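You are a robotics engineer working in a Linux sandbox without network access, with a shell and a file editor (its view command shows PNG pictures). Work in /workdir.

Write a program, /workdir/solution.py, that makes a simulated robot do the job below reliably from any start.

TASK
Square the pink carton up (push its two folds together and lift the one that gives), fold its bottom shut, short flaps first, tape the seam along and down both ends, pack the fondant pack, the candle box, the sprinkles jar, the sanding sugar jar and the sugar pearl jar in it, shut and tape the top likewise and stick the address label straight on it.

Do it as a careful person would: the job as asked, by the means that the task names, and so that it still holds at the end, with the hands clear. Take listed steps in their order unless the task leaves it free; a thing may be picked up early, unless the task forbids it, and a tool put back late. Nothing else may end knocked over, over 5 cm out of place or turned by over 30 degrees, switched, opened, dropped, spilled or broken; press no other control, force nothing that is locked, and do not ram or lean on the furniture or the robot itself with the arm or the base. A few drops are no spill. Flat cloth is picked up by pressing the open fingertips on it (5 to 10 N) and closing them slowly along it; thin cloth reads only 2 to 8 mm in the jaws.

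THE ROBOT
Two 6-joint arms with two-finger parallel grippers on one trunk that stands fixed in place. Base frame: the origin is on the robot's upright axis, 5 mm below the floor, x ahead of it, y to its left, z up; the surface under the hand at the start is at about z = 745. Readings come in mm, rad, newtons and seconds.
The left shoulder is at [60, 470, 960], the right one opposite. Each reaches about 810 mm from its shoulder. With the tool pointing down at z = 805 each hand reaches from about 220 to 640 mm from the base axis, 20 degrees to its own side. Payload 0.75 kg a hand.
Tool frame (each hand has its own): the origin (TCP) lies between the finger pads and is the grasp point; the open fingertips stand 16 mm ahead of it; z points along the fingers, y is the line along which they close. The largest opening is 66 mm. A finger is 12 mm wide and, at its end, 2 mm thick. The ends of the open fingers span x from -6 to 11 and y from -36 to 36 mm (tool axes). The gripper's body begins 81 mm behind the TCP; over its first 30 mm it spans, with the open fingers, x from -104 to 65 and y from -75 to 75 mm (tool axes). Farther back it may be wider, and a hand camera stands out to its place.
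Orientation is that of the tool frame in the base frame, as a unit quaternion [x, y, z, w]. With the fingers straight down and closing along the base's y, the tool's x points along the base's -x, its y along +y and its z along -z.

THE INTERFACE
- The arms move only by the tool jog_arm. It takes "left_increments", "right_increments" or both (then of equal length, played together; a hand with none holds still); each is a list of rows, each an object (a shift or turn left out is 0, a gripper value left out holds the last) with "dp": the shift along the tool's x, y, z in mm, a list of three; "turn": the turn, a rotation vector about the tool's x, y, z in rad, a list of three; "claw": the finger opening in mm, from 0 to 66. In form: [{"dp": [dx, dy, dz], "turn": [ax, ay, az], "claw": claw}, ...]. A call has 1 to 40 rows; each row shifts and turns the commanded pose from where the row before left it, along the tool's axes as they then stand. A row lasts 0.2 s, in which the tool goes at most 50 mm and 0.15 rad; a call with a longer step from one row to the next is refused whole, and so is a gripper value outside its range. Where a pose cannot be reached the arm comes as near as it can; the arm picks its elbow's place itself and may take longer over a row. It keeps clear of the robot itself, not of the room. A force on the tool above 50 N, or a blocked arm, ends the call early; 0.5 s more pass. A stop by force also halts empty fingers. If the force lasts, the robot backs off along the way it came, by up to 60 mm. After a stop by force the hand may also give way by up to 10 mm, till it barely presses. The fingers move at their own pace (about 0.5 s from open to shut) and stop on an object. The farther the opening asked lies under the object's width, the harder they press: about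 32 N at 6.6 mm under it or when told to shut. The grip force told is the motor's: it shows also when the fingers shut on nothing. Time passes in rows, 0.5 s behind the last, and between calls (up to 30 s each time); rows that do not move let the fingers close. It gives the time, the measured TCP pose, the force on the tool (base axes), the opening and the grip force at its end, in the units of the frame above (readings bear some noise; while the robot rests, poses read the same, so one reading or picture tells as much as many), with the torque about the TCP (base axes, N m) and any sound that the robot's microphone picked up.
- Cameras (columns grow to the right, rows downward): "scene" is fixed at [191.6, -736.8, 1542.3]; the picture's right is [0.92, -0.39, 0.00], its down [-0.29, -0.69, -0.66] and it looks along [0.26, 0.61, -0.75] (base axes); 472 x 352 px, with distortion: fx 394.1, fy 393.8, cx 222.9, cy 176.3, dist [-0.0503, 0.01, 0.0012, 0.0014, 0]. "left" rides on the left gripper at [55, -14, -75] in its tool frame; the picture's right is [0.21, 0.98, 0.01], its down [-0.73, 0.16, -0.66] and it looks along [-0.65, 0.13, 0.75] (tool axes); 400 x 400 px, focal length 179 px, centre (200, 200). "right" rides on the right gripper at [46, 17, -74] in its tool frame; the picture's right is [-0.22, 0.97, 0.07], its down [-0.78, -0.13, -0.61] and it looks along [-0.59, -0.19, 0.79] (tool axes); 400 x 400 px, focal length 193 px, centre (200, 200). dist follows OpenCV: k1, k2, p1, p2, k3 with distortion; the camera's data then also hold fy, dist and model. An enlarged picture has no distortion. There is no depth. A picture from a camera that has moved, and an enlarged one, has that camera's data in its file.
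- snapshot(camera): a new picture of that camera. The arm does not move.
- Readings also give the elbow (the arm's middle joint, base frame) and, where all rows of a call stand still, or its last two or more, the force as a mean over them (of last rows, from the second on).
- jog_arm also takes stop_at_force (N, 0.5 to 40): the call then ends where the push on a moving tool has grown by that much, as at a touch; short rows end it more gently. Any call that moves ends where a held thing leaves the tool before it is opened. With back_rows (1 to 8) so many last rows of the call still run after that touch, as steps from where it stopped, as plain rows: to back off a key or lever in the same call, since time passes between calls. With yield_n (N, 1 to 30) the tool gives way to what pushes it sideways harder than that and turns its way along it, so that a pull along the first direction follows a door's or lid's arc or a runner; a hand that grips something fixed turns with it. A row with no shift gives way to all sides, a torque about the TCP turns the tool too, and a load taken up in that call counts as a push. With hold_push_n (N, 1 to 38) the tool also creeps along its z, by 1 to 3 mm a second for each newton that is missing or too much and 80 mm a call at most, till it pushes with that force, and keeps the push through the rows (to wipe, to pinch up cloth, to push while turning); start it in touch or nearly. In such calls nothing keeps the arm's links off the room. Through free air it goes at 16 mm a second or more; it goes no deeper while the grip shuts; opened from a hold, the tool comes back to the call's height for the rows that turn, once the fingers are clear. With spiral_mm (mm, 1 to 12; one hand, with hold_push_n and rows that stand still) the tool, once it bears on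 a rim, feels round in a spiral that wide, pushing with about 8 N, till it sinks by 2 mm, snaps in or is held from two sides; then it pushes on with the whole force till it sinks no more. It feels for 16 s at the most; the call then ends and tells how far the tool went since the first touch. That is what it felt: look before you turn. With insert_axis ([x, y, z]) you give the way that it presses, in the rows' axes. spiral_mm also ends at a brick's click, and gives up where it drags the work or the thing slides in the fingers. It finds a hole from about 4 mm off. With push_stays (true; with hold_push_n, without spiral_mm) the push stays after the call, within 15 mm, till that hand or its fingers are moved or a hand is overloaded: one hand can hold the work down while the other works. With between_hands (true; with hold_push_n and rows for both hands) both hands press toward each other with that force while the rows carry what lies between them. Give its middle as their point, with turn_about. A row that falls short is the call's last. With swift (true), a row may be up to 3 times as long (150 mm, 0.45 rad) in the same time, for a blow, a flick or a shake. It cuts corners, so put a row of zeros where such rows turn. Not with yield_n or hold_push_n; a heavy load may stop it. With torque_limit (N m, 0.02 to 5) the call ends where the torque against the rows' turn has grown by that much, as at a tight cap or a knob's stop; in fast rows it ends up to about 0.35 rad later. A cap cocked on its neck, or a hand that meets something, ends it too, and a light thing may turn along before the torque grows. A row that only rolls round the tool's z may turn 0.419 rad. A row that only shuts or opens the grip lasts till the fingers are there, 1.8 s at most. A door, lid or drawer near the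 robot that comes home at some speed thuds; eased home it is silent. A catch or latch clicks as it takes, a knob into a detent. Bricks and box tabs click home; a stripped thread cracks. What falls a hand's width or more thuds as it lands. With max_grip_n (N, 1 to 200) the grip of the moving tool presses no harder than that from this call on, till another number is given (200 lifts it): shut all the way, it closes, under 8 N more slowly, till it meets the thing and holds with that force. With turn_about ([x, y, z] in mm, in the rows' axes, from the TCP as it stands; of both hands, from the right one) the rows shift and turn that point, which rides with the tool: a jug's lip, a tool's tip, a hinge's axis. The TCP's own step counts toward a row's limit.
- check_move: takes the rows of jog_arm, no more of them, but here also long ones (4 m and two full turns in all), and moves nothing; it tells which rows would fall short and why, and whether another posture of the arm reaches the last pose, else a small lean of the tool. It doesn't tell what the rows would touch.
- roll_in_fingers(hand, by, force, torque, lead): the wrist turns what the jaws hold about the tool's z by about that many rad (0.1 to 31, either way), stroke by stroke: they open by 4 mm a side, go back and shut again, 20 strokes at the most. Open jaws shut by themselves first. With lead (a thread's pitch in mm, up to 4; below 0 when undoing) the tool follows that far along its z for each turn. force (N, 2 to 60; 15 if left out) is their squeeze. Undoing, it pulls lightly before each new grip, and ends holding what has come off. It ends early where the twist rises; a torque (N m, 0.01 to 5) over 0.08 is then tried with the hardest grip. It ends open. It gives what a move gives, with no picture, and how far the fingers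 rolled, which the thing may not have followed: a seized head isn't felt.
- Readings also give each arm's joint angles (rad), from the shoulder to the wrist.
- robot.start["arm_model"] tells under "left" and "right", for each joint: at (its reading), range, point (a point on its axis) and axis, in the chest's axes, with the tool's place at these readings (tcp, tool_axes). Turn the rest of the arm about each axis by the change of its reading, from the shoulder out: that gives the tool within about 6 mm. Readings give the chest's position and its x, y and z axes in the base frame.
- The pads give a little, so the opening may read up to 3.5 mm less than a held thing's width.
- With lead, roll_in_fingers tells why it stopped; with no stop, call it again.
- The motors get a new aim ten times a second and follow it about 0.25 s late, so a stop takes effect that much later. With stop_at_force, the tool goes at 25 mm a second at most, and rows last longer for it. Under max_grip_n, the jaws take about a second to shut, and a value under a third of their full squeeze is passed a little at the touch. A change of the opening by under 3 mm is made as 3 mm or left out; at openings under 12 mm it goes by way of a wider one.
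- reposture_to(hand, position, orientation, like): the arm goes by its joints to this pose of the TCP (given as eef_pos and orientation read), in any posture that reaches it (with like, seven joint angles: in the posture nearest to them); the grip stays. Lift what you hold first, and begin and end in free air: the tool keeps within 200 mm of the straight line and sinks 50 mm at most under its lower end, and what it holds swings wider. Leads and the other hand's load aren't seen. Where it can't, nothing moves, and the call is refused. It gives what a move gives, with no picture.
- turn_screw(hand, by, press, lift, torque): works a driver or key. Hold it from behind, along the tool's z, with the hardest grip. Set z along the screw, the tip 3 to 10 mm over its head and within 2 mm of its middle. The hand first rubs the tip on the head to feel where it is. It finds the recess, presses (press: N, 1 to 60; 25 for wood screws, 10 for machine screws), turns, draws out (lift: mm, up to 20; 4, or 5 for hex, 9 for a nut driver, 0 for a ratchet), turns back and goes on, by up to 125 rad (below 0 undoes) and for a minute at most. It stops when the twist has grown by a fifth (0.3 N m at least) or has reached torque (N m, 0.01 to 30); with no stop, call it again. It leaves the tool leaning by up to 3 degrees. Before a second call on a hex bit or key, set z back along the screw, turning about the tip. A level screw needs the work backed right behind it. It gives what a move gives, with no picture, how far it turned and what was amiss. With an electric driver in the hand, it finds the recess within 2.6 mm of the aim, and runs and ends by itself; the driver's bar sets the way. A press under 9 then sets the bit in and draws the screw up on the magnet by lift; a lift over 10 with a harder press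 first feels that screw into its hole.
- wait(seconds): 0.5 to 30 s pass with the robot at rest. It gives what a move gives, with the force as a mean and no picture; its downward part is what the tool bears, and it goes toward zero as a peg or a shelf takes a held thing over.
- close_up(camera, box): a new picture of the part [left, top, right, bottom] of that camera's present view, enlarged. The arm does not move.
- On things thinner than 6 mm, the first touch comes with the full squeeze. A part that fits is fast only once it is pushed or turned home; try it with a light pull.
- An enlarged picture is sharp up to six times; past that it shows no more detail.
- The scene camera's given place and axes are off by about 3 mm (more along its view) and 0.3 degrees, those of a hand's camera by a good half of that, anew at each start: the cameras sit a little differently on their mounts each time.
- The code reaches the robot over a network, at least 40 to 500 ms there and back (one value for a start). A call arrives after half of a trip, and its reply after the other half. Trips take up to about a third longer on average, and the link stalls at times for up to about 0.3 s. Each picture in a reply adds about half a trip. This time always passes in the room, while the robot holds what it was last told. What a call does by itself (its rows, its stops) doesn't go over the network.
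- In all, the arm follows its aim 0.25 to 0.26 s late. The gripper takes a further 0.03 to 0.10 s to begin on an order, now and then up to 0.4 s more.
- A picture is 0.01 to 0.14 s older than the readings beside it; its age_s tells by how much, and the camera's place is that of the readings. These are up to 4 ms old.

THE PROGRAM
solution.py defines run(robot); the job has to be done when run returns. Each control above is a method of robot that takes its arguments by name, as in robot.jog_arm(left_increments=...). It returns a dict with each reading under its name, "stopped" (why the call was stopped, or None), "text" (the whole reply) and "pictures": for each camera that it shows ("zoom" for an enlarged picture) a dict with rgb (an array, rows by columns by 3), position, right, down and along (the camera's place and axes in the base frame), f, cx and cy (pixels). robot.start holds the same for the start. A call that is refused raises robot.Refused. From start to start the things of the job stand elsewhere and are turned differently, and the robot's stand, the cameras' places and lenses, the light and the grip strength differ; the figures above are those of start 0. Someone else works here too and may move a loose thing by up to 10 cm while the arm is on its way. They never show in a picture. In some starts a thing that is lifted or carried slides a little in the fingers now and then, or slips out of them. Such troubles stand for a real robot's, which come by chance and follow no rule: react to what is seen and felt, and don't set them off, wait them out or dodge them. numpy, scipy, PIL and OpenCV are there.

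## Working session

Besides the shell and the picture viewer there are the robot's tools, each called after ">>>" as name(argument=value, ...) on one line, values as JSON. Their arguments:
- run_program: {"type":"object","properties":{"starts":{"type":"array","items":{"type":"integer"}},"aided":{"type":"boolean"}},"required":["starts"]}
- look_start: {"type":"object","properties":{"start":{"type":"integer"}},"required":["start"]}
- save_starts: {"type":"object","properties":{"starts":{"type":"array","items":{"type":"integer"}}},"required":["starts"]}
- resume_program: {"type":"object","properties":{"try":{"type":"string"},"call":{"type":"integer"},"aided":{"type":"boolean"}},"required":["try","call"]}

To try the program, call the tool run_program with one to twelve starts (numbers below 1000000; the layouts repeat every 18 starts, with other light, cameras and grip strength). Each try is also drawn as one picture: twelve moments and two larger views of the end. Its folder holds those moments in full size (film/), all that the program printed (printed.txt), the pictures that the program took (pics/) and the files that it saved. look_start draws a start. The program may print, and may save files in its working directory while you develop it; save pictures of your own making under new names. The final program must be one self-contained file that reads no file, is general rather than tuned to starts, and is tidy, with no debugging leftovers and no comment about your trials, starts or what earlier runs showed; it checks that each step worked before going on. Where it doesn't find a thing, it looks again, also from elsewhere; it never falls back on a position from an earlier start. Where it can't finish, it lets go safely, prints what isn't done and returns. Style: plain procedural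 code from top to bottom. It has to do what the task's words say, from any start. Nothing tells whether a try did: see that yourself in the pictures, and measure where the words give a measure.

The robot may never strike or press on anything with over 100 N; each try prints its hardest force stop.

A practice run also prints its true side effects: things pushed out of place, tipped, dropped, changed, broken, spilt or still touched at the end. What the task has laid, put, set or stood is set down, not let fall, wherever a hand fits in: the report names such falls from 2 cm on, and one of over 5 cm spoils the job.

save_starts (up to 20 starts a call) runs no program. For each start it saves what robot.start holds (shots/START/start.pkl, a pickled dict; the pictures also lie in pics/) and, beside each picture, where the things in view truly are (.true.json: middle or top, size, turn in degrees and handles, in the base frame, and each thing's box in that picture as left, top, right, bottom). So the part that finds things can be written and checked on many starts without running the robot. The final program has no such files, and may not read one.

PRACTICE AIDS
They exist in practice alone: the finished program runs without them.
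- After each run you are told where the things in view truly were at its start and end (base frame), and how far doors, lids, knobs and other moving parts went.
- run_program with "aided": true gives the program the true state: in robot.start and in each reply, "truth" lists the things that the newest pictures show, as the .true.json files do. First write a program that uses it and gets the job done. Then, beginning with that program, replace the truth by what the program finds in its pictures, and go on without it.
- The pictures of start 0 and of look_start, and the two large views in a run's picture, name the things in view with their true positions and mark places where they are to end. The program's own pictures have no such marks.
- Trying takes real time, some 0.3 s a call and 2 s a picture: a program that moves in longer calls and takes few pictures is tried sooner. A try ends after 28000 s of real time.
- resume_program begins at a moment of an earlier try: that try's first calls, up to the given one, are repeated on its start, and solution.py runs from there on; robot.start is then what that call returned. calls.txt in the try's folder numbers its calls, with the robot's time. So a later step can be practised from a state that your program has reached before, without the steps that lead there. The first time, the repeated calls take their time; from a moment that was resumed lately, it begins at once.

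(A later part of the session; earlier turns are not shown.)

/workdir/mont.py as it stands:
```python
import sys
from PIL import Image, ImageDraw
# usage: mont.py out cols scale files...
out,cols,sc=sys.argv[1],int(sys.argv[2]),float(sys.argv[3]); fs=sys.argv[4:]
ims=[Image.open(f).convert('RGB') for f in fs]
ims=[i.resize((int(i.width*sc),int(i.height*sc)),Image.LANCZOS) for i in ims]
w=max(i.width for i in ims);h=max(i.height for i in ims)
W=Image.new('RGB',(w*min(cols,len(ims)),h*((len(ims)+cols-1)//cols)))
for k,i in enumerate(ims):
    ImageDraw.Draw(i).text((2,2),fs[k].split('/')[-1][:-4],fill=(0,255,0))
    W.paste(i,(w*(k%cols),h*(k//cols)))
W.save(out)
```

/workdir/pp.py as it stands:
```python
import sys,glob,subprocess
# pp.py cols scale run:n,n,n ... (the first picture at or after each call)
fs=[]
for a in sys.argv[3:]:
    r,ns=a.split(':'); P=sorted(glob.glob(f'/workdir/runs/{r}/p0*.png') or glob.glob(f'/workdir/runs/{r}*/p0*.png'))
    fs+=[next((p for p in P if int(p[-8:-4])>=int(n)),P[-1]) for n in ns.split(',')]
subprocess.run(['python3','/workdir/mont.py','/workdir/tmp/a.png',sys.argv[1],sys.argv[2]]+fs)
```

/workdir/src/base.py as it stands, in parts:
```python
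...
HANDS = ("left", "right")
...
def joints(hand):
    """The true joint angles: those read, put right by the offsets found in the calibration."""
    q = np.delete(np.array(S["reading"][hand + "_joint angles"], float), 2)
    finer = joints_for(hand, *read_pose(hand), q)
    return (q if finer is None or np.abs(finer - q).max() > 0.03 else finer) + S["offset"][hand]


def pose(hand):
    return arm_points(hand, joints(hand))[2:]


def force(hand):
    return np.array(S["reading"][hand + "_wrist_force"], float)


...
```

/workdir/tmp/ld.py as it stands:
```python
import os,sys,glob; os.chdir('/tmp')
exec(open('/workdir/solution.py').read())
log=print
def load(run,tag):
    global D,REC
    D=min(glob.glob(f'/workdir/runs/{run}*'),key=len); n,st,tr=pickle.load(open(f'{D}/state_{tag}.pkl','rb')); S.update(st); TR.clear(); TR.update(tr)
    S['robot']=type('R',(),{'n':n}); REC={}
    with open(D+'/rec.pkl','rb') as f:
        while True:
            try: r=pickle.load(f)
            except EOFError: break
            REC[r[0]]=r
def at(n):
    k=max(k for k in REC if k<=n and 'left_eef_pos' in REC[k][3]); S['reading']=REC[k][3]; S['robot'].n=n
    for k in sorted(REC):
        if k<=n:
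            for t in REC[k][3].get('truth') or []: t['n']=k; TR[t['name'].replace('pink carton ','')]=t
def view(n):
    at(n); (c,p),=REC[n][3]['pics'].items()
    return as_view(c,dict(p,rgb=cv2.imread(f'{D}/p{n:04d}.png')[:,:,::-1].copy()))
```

```bash
cd /workdir && cat > tmp/mv.py <<'EOF'
exec(open('/workdir/tmp/ld.py').read())
load(sys.argv[1],'survey'); last={}
for k in sorted(REC):
    for t in REC[k][3].get('truth') or []:
        if 'carton' in t['name'] or not any(w in t['name'] for w in sys.argv[2].split(',')): continue
        c=np.array(t['centre']); o=last.get(t['name'])
        if o is None or np.linalg.norm(c-o[0])>6: print(k,t['name'],c.round(),'tilt',t.get('tilt'),'' if o is None else f'(last seen unmoved {o[1]})'); last[t['name']]=[c,k]
        else: o[1]=k
EOF
python3 -W ignore tmp/mv.py 148_start73 feeder,pearl,fondant,sanding | head -30; sed -n '66,73p' runs/148_start73/calls.txt | cut -c1-150; ls runs/148_start73/p00[4-8]*.png | sed 's/.*p0*//; s/.png//' | tr '\n' ' '; cat src/things.py
```

```text
1 fondant pack [353. 140. 750.] tilt 0 
1 sanding sugar jar [304. 281. 768.] tilt 0 
1 sugar pearl jar [390.  57. 768.] tilt 0 
1 label feeder [478. 181. 771.] tilt 0 
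61 sugar pearl jar [392.  55. 818.] tilt 0 (last seen unmoved 60)
62 sugar pearl jar [392.  55. 869.] tilt 0 (last seen unmoved 61)
63 sugar pearl jar [400. 266. 833.] tilt 1 (last seen unmoved 62)
64 sugar pearl jar [400. 266. 771.] tilt 1 (last seen unmoved 63)
65 sugar pearl jar [407. 268. 922.] tilt 1 (last seen unmoved 64)
66 sugar pearl jar [ 337.  273. 1006.] tilt 51 (last seen unmoved 65)
70 sugar pearl jar [366. 201. 756.] tilt 90 (last seen unmoved 69)
732 fondant pack [358. 128. 750.] tilt 0 (last seen unmoved 731)
754 fondant pack [369. 125. 750.] tilt 0 (last seen unmoved 753)
756 sugar pearl jar [359. 198. 756.] tilt 90 (last seen unmoved 755)
781 fondant pack [375. 121. 750.] tilt 0 (last seen unmoved 780)
808 fondant pack [381. 117. 750.] tilt 0 (last seen unmoved 807)
809 sugar pearl jar [351. 193. 756.] tilt 90 (last seen unmoved 808)
810 fondant pack [380. 129. 750.] tilt 0 (last seen unmoved 809)
810 sugar pearl jar [354. 205. 778.] tilt 117 (last seen unmoved 809)
811 sugar pearl jar [353. 206. 922.] tilt 118 (last seen unmoved 810)
812 sugar pearl jar [466. 309. 787.] tilt 117 (last seen unmoved 811)
813 sugar pearl jar [479. 299. 756.] tilt 90 (last seen unmoved 812)
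814 sugar pearl jar [475. 317. 756.] tilt 90 (last seen unmoved 813)
847 label feeder [490. 170. 771.] tilt 0 (last seen unmoved 846)
866 fondant pack [387. 130. 756.] tilt 16 (last seen unmoved 865)
866 label feeder [506. 174. 771.] tilt 0 (last seen unmoved 865)
868 fondant pack [385. 137. 750.] tilt 0 (last seen unmoved 867)
978 fondant pack [391. 139. 750.] tilt 0 (last seen unmoved 977)
1005 label feeder [512. 173. 771.] tilt 0 (last seen unmoved 1004)
1006 label feeder [523. 168. 771.] tilt 0 (last seen unmoved 1005)
66 108.5 s jog_arm
67 108.6 s snapshot
68 108.7 s snapshot
69 108.8 s snapshot
70 112.7 s jog_arm
71 113.8 s jog_arm
72 116.4 s jog_arm
73 119.0 s jog_arm
ng ng ng ng ng ng ng ng ng ng ng ng ng ng ng ng 

# ---------------------------------------------------------------- finding the things on the table

PINK = (0.32, 0.06)     # the carton's tint in a camera without a colour cast
# The colour, shape, usual size and spread of the size of each thing.
KINDS = {"leaflet": ("white", "sheet", (40, 420, 2), (0.01, 0.01, 0.01)),
         "label": ("white", "sheet", (114, 76, 74.5), (0.01, 0.01, 1)), "gun": ("blue", "gun", (128, 20, 43.5), (0.01, 0.01, 0.01)),
         "fondant pack": ("green", "box", (76, 45, 32), (5, 4, 3)), "candle box": ("yellow", "box", (79, 42, 25), (5, 4, 3)),
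         "red jar": ("red", "jar", (45, 45, 69), (3, 0.01, 6)), "blue jar": ("blue", "jar", (45, 45, 69), (3, 0.01, 6)),
         "white jar": ("white", "jar", (45, 45, 69), (3, 0.01, 6))}


def closed(mask):
    return cv2.morphologyEx(np.uint8(mask), cv2.MORPH_CLOSE, np.ones((5, 5)))


def hulls(mask):
    filled = mask.copy()
    for patch in cv2.findContours(closed(mask), cv2.RETR_LIST, cv2.CHAIN_APPROX_SIMPLE)[0]:
        cv2.fillConvexPoly(filled, cv2.convexHull(patch), 1)
    return filled


def coloured(view, colour):
    """Where a picture shows a colour, with the white print on a pack. The carton's pink tells the camera's colour cast."""
    cast = S["pink"][view["camera"]] - PINK
    red, blue = np.moveaxis(view["tint"] - cast, -1, 0)
    wood = S["wood"][view["camera"]] - cast
    masks = {"red": (red > 0.62) & (blue > -0.3), "blue": blue - red > 0.4, "green": (red < -0.1) & (blue < -0.1),
             "yellow": (np.abs(red - 0.1) < 0.18) & (blue < min(wood[1] - 0.22, -0.6)),
             "white": (np.hypot(red, blue) < 0.12) & (view["light"] > 0.8 * S["bright"][view["camera"]])}
    mask, white = np.uint8(masks[colour] & (view["light"] > 55)), closed(masks["white"])
    if colour in ("green", "yellow"):
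        count, labels = cv2.connectedComponents(white)
        within = np.bincount(labels.ravel(), hulls(mask).ravel(), count) / np.bincount(labels.ravel())
        mask = hulls(mask | swollen(white & (within[labels] > 0.2), 2 if view["camera"] in HANDS else 1))
    return np.float32(white if colour == "white" else mask)


def not_table(view):
    """Where a picture shows something else than the table, the carton and the robot."""
    plain = likeness(view, S["wood"][view["camera"]], (0.09, 0.15)) + pink(view, 0.05)
    return np.float32(closed((plain < 0.3) | (coloured(view, "red") + coloured(view, "blue") > 0)))


def papers(view):
    """Where a picture shows the leaflet and the label, unless something stands before them."""
    leaflet = S["things"]["leaflet"]
    face = leaflet["centre"] + vec((0, 1, 1), (0, -1, 1), (0, -1, -1), (0, 1, -1)) * (leaflet["size"] / 2 + 8) @ leaflet["axes"].T
    return swollen(covered(view, np.vstack([[face], thing_faces("sheet", *S["seen"]["label"])])), 2)


def prisms(shape, length, width, height):
    """The parts of a thing that bear its colour: each one's outline from above, its foot and its top."""
    square, circle = vec((1, 1), (-1, 1), (-1, -1), (1, -1)) / 2, 0.51 * np.array([heading(deg)[:2] for deg in range(0, 360, 30)])
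    return {"sheet": [(square * (length, width), height - 0.2, height)], "box": [(square * (length, width), 0, height)],
            "jar": [(circle * length, height - 14, height)],
            "lying jar": [(square * (length, width * c), height * (1 - s) / 2, height * (1 + s) / 2) for c, s, _ in map(heading, (15, 45, 75))],
            "gun": [(square * (length, width) + (4, 0), 14.5, height), (circle * 75 + (132, 27), 54, 55)]}[shape]


def thing_faces(shape, x, y, yaw, *size):
    faces = []
    for ring, foot, top in prisms(shape, *size):
        low, high = np.insert(ring, 2, foot, 1), np.insert(ring, 2, top, 1)
        faces += [(low[i - 1], low[i], high[i], high[i - 1]) for i in range(len(ring))]
        faces += [(high[i], high[i + 1], high[-i - 2], high[-i - 1]) for i in range(len(ring) // 2 - 1)]
    return np.array(faces) @ spin(UP, yaw).T + (x, y, S["table"])


def shape_of(name, size):
    return "lying jar" if "jar" in name and size[0] > size[2] else KINDS[name][1]


def note(name, numbers):
    """Keep a thing's place, turn and size, and the room that it takes. A lying jar's turn points to its lid."""
    shape = shape_of(name, numbers[3:])
    numbers[2] = numbers[2] if shape in ("gun", "lying jar") else wrap(numbers[2], 180)
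    numbers[4] = numbers[3] if shape == "jar" else numbers[4]
    S["seen"][name] = numbers
    foot, axes, (length, width, height) = vec(*numbers[:2], S["table"]), spin(UP, numbers[2]), numbers[3:]
    middle, size = {"leaflet": ((50, 0, 130), (10, 420, 297)), "label": ((14, 0, 37.5), (142, 120, 75)),
                    "gun": ((132, 27, 29), (112, 112, 58))}.get(name, ((0, 0, height / 2), (length + 1.5, width + 1.5, height)))
    S["things"][name] = block(foot + axes @ middle, axes @ spin(vec(0, 1, 0), 26 * (name == "leaflet")), size, shape in ("jar", "gun"))
    S["things"][name]["lying"] = shape == "lying jar"
    if name == "gun":
        S["things"]["handle"] = block(foot + 29 * UP, axes, (122, 22, 30))
        S["things"]["roller"] = block(foot + axes @ (195, -25, 29), axes, (105, 45, 58))


def likeliest(name, views, maps, size, allowed):
    """The likeliest of the allowed places for a thing: how well it fits, its x and y, and its turn."""
    shape = shape_of(name, size)
    grid = plan_grid(S["table"] + (size[2] / 2 if shape == "lying jar" else size[2] - 3))
    hidden = [(blackish(view) | (pink(view) > 0.5) & ("height" in S)) & (name != "label") for view in views]
    plans = np.array([sample(np.where(behind & (shown == 0), np.nan, shown), project(view, grid)) for view, shown, behind in zip(views, maps, hidden)])
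    plan, places = np.float32(np.nansum(plans, 0) / np.maximum(np.isfinite(plans).sum(0) + 0.2, min(len(views) / 2, 2.2))), []
    for yaw in range(-90, {"jar": -89, "gun": 270}.get(shape, 90), 10):
        body = np.zeros((101, 101), np.uint8)
        for ring, _, _ in prisms(shape, *size):
            cv2.fillConvexPoly(body, np.int32(400 + 2 * ring @ spin(UP, yaw)[1::-1, :2].T), 1, shift=3)
        border = swollen(body, 4) & ~swollen(body, 1)
        score = allowed * cv2.filter2D(plan, -1, np.float32(body / body.sum() - border / border.sum()), borderType=cv2.BORDER_CONSTANT)
        places.append((score.max(), *grid.reshape(-1, 3)[score.argmax(), :2], yaw))
    return max(places)


def sides(name):
    """A thing's length, width and height on each of the sides that it may have come to rest on."""
    small, middle, large = np.sort(S["seen"][name][3:])
    return {"jar": [(small, middle, large), (large, middle, small)],
            "box": [(large, middle, small), (large, small, middle)]}.get(KINDS[name][1], [S["seen"][name][3:]])


def seek(name, views, within=140, sizes=None):
    """Look for a thing in the views, so far from where it was last seen. Tells whether it was found."""
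    colour, _, usual, spread = KINDS[name]
    grid, allowed, found = plan_grid(S["table"] + 15), S["top"].copy(), []
    if name in S["seen"]:
        usual, spread = S["seen"][name][3:], (0.01, 0.01, 0.01)
        allowed &= np.linalg.norm(grid[..., :2] - S["seen"][name][:2], axis=2) < within
    if name != "leaflet" and (colour == "white" or sizes):
        allowed &= gaps(grid + 55 * UP, [S["things"]["leaflet"]]) > 25
    allowed &= gaps(grid, obstacles(name) if "jar" in name else S["carton blocks"]) > 5
    for size in sizes or [usual]:
        shape = shape_of(name, size)
        maps = [not_table(view) if shape == "lying jar" else coloured(view, colour) for view in views]
        if name == "white jar" or shape == "lying jar":
            maps = [np.where(papers(view) & (shown > 0), np.nan, shown) for view, shown in zip(views, maps)]
        score, *place = likeliest(name, views, maps, size, allowed)

        def scene(numbers):
            faces = thing_faces(shape, *numbers)
            return [(view, faces) for view in views]

        numbers, doubt, agree = fit(scene, np.r_[place, size], np.r_[8, 8, 0.01 if shape == "jar" else 8, spread], maps, (6, 4, 3, 2))
        inside, around = agreement(views, maps, thing_faces(shape, *numbers))
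        seen_log(name, numbers, score, doubt, f'{shape} {inside:.2f} {around:.2f}')
        plain = {"jar": score > 0.42 if sizes else score > 0.52 and around < 0.18, "lying jar": inside - around > 0.4}.get(shape, inside > 0.35)
        if (plain or name not in S["seen"]) and score > 0.12 and doubt[:2].max() < 4 + 9 * (name == "leaflet"):
            found.append((inside - around + 0.15 * (shape == "jar"), numbers))
    if found:
        note(name, max(found, key=lambda one: one[0])[1])
        if shape_of(name, S["seen"][name][3:]) == "lying jar":
            find_lid(name, views)
    return bool(found)


def find_lid(name, views):
    """Turn what is noted of a lying jar round if its other end shows more of the lid's colour."""
    thing, hue = S["things"][name], {"red": (1, 0), "blue": (0, 1), "white": (-1, 1)}[KINDS[name][0]]
    ends = thing["centre"] + lattice((0.32, 0.46, 4), (-0.2, 0.2, 5), (0.45, 0, 1)) * vec([(1, 1, 1)], [(-1, 1, 1)]) * thing["size"] @ thing["axes"].T
    lid, foot = np.array([np.median(sample(np.where(blackish(view), np.nan, view["tint"] @ hue), project(view, ends)), 1) for view in views]).T
    log('lid', 100 * lid, 100 * foot)
    note(name, S["seen"][name] + (0, 0, 180 * (np.nansum(foot - lid) > 0.02), 0, 0, 0))


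def look_for(name, hand):
    """Find a thing anew from where the hand is, or else from elsewhere. Tells whether the hand could stay."""
    views, just_found = [snap(hand), snap("scene")], S.pop("found", None) == name
    if seek(name, views):
        if KINDS[name][1] == "box":
            seek(name, [enlarged(views[0], S["things"][name]["centre"], 80)], 40)
        return True
    if not just_found:
        search(name)
    return just_found


def search(name):
    """Look all over the table for a thing that has been moved or has fallen."""
    travel(**{hand: aloft(hand, *aimed(hand), 250) for hand in HANDS})
    stand_back()
    for hand in ("right",) if name == "gun" else HANDS:
        views = []
        for x, y in ((300, 330), (420, 200), (260, 40), (380, 60)):
            place = vec(x, SIDE[hand] * y - 170 * (hand == "right"), S["table"])
            travel(**{hand: onto(hand, looking(place + 330 * UP, place + (100, 0, 0), 0))})
            views.append(snap(hand))
        stand_back([hand])
        if seek(name, views + [snap("scene")], 2000, sides(name)):
            S["found"] = name
            return
    raise Failed(f"the {name} is not to be seen")


def find_table(views):
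    """Note the table's tint, and which points of the plan lie on the table."""
    grid, plans = plan_grid(S["table"]), []
    S["wood"], S["bright"] = {}, {}
    for camera in S["pink"]:
        own = [view for view in views if view["camera"] == camera]
        seen = np.vstack([sample(np.dstack([view["tint"], view["light"], pink(view)]), project(view, grid[45:110:2, 60:270:2])) for view in own])
        S["wood"][camera], S["bright"][camera] = np.median(seen[seen[..., 3] < 0.3][:, :2], 0), np.median(seen[seen[..., 3] > 0.7][:, 2])
        plans += [sample(pink(view) + likeness(view, S["wood"][camera], (0.07, 0.12)), project(view, grid)) for view in own]
    bare = np.nansum(plans, 0) / (np.isfinite(plans).sum(0) + 0.5) > 0.45
    count, labels, stats, _ = cv2.connectedComponentsWithStats(swollen(~swollen(~bare, 3), 3).astype(np.uint8))
    top = np.zeros(bare.shape, np.uint8)
    cv2.fillConvexPoly(top, cv2.convexHull(cv2.findNonZero(np.uint8(labels == 1 + stats[1:, 4].argmax()))), 1)
    S["top"] = top > 0
    S["edge"] = grid[S["top"] & (np.abs(grid[..., 1] - WORK_Y) < 30)][:, 0].min()


def on_table(points):
    """How far the points lie inside the table's edge."""
    inside = 4 * cv2.distanceTransform(np.uint8(S["top"]), cv2.DIST_L2, 5)
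    return np.nan_to_num(sample(inside, (points[None, :, 1::-1] - plan_grid(0)[0, 0, 1::-1]) / 4)[0])


def survey():
    """Calibrate, and find the things on the table; if one is not found, look round again from higher up."""
    for higher in (0, 15, 30):
        begin(S["robot"], S["reading"])
        views, S["flat"] = calibrate(look_round(higher))
        for hand in HANDS:
            S["aim"][hand] = S["aim"][hand] + S["offset"][hand]
            S["command"][hand] = S["command"][hand][0] + S["base"][hand], S["command"][hand][1]
        find_table(views)
        S.update({"seen": {}, "things": {}, "carton blocks": []})
        inside, around = agreement(views, [pink(view) for view in views], flat_faces(*S["flat"], S["table"]))
        log('calibration', round(inside, 2), round(around, 2))
        missing = "carton" if inside - around < 0.4 else next((name for name in KINDS if not seek(name, views)), None)
        if not missing:
            return choose_work_place(175)
    raise Failed(f"the {missing} is not to be seen")
```

```bash
cd /workdir && (awk '/MARK pack/,/MARK tshut/' runs/148_start73/log.txt | grep -v "restate" | head -44; echo; grep -B6 -A3 "passed its limit" runs/148_start79/log.txt) | sed 's/  */ /g; s/ in 0.*//; s/.bf=90 //g' | cut -c1-175
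```

```text
MARK pack call 1282 t 1770.0 04:41:25
[1286] carton [ 414. -225. -15. 91. -50. -48. -48. -52.] err [ 1.5 -0.4 0.2] 89
[1286] TRUE btf=-52 ftf=-50 ltf=-44 rtf=-48 bw=91 rw=89 carton:[ 398 -301 786] y165 t90
[1293] carton [ 424. -175. -17. 91. -51. -54. -48. -52.] err [ 1.8 -0.8 0.3] 89
[1293] TRUE btf=-52 ftf=-50 ltf=-44 rtf=-48 bw=91 rw=89 carton:[ 405 -250 786] y163 t90
[1300] carton [ 423. -176. -17. 91. -50. -5. -47. -5.] err [ 0.9 -1. 0.4] 89
[1300] TRUE btf=-7 ftf=-10 ltf=-44 rtf=-48 bw=91 rw=89 carton:[ 405 -250 786] y163 t90
 tips l[-110. 14. 47.] F[ 9. -8. -1.] r[ 62. -14. -18.] F[-2. -2. 15.]
[1304] TRUE btf=-7 ftf=-10 ltf=108 rtf=-1 bw=91 lw=89 rw=89 carton:[ 401 -251 787] y161 t90
 tips l[-111. 14. 47.] F[ 8. -8. -0.] r[115. -1. -18.] F[ 5. 4. 19.]
[1307] TRUE btf=-7 ftf=-10 ltf=108 rtf=-2 bw=91 lw=89 rw=89 carton:[ 401 -251 786] y161 t90
MARK far call 1307 t 1815.4 04:42:08
 tips l[-60. 33. -2.] F[-8. 12. 14.] r[117. -4. -18.] F[ 0. -3. 18.]
[1313] TRUE btf=40 ftf=-10 ltf=108 rtf=90 bw=91 lw=89 rw=89 carton:[ 404 -254 786] y162 t90
MARK fork call 1313 t 1830.5 04:42:29
[1316] t=1840.1 | l p[ 372 -123 865] e[5 2 1] F[-1 7 13] M[3 4 4] w48.5 | r p[ 343 -223 852] e[2 9 5] F[-6 -2 12] M[0 1 0] w66.0
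[1317] TRUE btf=40 ftf=63 ltf=88 rtf=90 bw=90 rw=90 carton:[ 401 -254 786] y162 t90
MARK right call 1317 t 1840.1 04:42:43
[1318] t=1844.0 | l p[376 -92 835] e[12 6 -5] F[ 0 12 11] M[-2 2 -3] w65.3 | r p[ 342 -223 851] e[2 9 4] F[-5 -1 11] M[1 1 0] w66.0
[1319] TRUE btf=6 ftf=64 ltf=88 rtf=104 bw=90 rw=90 carton:[ 401 -254 786] y162 t90
 [1320] stopped in row 5 (right hand): the force on the tool passed its limit at 69 N (the readings are from after the stop); the commanded pose is now the measured one
RETRY shut_end Stopped('a hand was stopped in row 5 (right hand): the force on the tool passed its limit at 69 N (the readings are from after the stop); the commanded pose is 
[1321] TRUE btf=6 ftf=64 ltf=88 rtf=88 bw=90 rw=90 carton:[ 401 -254 786] y162 t90
[1331] carton [ 421. -180. -18. 90. -1. 9. 47. -8.] err [ 0.2 -0.4 0. ] 90
[1331] TRUE btf=6 ftf=19 ltf=82 rtf=81 bw=90 lw=90 rw=90 carton:[ 401 -254 786] y162 t90
 [1333] stopped in row 14 (right hand): the force on the tool passed its limit at 61 N (the readings are from after the stop); the commanded pose is now the measured one
RETRY shut_end Stopped('a hand was stopped in row 14 (right hand): the force on the tool passed its limit at 61 N (the readings are from after the stop); the commanded pose is
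[1334] TRUE btf=6 ftf=24 ltf=83 rtf=83 bw=90 lw=90 rw=90 carton:[ 401 -254 786] y162 t90
[1344] carton [ 422. -180. -18. 90. 3. 8. 48. 21.] err [ 0.5 -0.3 -0.1] 90
[1344] TRUE btf=6 ftf=19 ltf=82 rtf=81 bw=90 lw=90 rw=90 carton:[ 401 -254 786] y162 t90
[1351] carton [ 423. -181. -18. 90. 6. 7. 48. 9.] err [ 1.4 -1. -0.2] 90
[1351] TRUE btf=5 ftf=6 ltf=65 rtf=62 bw=90 lw=90 rw=90 carton:[ 401 -254 786] y162 t90
[1358] carton [ 422. -181. -18. 90. 6. 7. 48. 9.] err [ 1.1 -0.9 -0.2] 90
[1358] TRUE btf=5 ftf=6 ltf=64 rtf=62 bw=90 lw=90 rw=90 carton:[ 401 -254 786] y162 t90
[1365] carton [ 422. -181. -18. 90. -5. 8. 48. 7.] err [ 0.8 -1.1 -0.3] 90
[1365] TRUE btf=5 ftf=6 ltf=64 rtf=61 bw=90 lw=90 rw=90 carton:[ 401 -254 786] y162 t90
 tips l[-110. 17. 48.] F[ 15. -13. -2.] r[ 58. -4. -20.] F[-1. 4. 8.]
[1369] TRUE btf=5 ftf=6 ltf=108 rtf=61 bw=90 lw=90 rw=90 carton:[ 401 -254 786] y162 t90
 tips l[-110. 16. 47.] F[ 12. -10. -2.] r[118. -1. -17.] F[ 5. 4. 16.]
[1372] TRUE btf=5 ftf=6 ltf=108 rtf=61 bw=90 lw=90 rw=90 carton:[ 401 -254 786] y162 t90
MARK far call 1372 t 1929.0 04:44:02
 tips l[-61. 33. -2.] F[-10. 13. 15.] r[118. -3. -17.] F[ 2. 0. 14.]
[1378] TRUE btf=43 ftf=10 ltf=108 rtf=90 bw=90 lw=90 rw=90 carton:[ 401 -254 786] y162 t90
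MARK fork call 1378 t 1944.5 04:44:24

[79] carton [ 379. -239. -77.] err [-0.9 -1.1 0.5] 2
at 7.391556431518097
push 12 353
[92] TRUE bbf=-0 fbf=0 lbf=0 btf=0 ltf=0 rtf=0 bw=145 lw=35 carton:[ 364 -161 744] y-77 t0
[93] 100 t=148.4 | l p[333 -45 753] e[ 0 2 -1] F[0 4 5] M[-11 -2 3] w0.0 | r p[ 376 -219 913] e[ 3 -2 3] F[ -7 -14 8] M[-4 -1 -1] w65.9
[94] TRUE bbf=-0 fbf=0 lbf=0 btf=0 ltf=0 rtf=0 bw=81 lw=99 carton:[ 366 -166 745] y-77 t1
 [97] stopped in row 11 (right hand): the force on the tool passed its limit at 50 N (the readings are from after the stop); the commanded pose is now the measured one
[98] restate left [0 0 0 0 0 0] [ 0 -4 0 8 0 -6]
[99] restate right [0 0 0 0 0 0] [0 0 0 0 0 0]
[106] carton [ 364. -186. -76. 87.] err [-1.1 -1.5 1. ] 88
```

```bash
cd /workdir && python3 pp.py 3 0.9 148_start73:1286,1319,1321; python3 -W ignore - <<'EOF'
exec(open('/workdir/tmp/ld.py').read())
load('148_start73','right')
for n in (1318,1320): at(n); print(n,[ (pose(h)[0].round(),force(h).round(),joints(h).round(2)) for h in HANDS])
EOF
awk '/MARK blue/,/MARK white/' runs/148_start73/log.txt | grep -v "carton\|TRUE\|restate\|^lid" | sed 's/  */ /g' | cut -c1-130
```

```text
1318 [(array([376., -93., 836.]), array([-0., 12., 11.]), array([ 1.3,  1. ,  1.2, -1.4,  0.9,  2. ])), (array([ 343., -224.,  852.]), array([-6., -1., 12.]), array([ 0.4,  0.1,  2.4,  1.5,  0.5, -0.6]))]
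1320 [(array([342., -95., 854.]), array([-2., 11.,  4.]), array([ 1.4,  0.9,  1.3, -1.5,  0.9,  2. ])), (array([ 343., -224.,  851.]), array([-2., -3.,  4.]), array([ 0.4,  0.2,  2.4,  1.5,  0.5, -0.7]))]
MARK blue call 1174 t 1616.8 04:39:22
[1183] seen white jar [457. 313. -90.] err [-14.4 -5.6 0. ] sc 0.56 [0.2 0.1] jar 0.80 0.19
[1196] seen white jar [462. 302. -90.] err [-10. -16.6 0. ] sc 0.62 [0.2 0.3] jar 0.68 0.10
[1196] seen white jar [474. 321. -84.] err [2.5 2.7 0. ] sc 0.76 [0.2 0.2] lying jar 0.74 0.12
[1206] seen white jar [458. 314. -90.] err [-13.4 -4.7 0. ] sc 0.54 [0.2 0.2] jar 0.78 0.20
[1209] grip white jar t=1658.8 | l p[462 303 793] e[ 1 2 -3] F[0 0 2] M[ 1 0 -1] w0.0
[1222] seen white jar [482. 119. -90.] err [ 20.2 -195.6 0. ] sc 0.63 [0.3 0.2] jar 0.56 0.12
[1222] seen white jar [465. 316. -79.] err [3.7 1.7 0. ] sc 0.78 [0.2 0.2] lying jar 0.76 0.11
[1232] seen white jar [462. 313. -79.] err [ 0.4 -1.3 0. ] sc 0.72 [0.1 0.1] lying jar 0.97 0.06
[1235] grip white jar t=1694.0 | l p[464 327 762] e[5 0 0] F[-3 1 4] M[0 1 0] w44.0
shift white jar left 36 [297.8 191.6 784.2]
[1239] put t=1703.8 | l p[299 187 785] e[ 1 -4 2] F[-3 4 5] M[2 1 0] w44.0
[1250] seen white jar [297. 196. -90.] err [-1.1 -1.2 0. ] sc 0.70 [0.1 0.1] jar 0.90 0.01
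[1253] grip white jar t=1729.6 | l p[297 197 796] e[ 1 1 -1] F[0 0 2] M[-1 1 0] w43.7
shift white jar left 88 [324.6 39.7 798.3]
[1257] put t=1736.4 | l p[323 39 796] e[-1 0 -2] F[-1 0 2] M[0 0 1] w43.7
[1267] seen white jar [325. 44. -90.] err [2.3 3.1 0. ] sc 0.65 [0.1 0.1] jar 0.76 0.00
[1270] grip white jar t=1754.0 | r p[326 43 795] e[ 2 -1 -2] F[-10 -18 2] M[ 1 0 -1] w43.7
[1275] put t=1761.9 | r p[ 351 -209 804] e[-1 0 0] F[1 1 2] M[-1 0 0] w43.7
MARK white call 1281 t 1767.9 04:41:24
```

View /workdir/tmp/a.png

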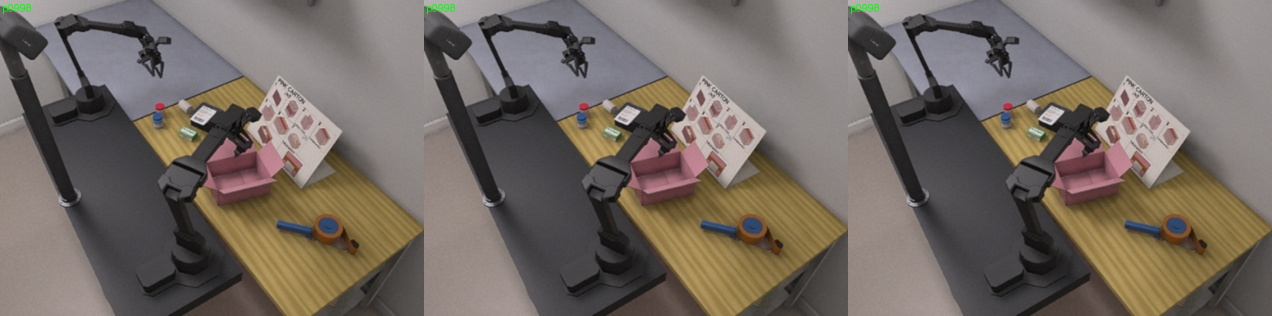

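```bash
cd /workdir && sed -i 's/p0\*/p[0-9]*/' pp.py && python3 pp.py 3 0.9 148_start73:1314,1319,1321
```

```text
(no output)
```

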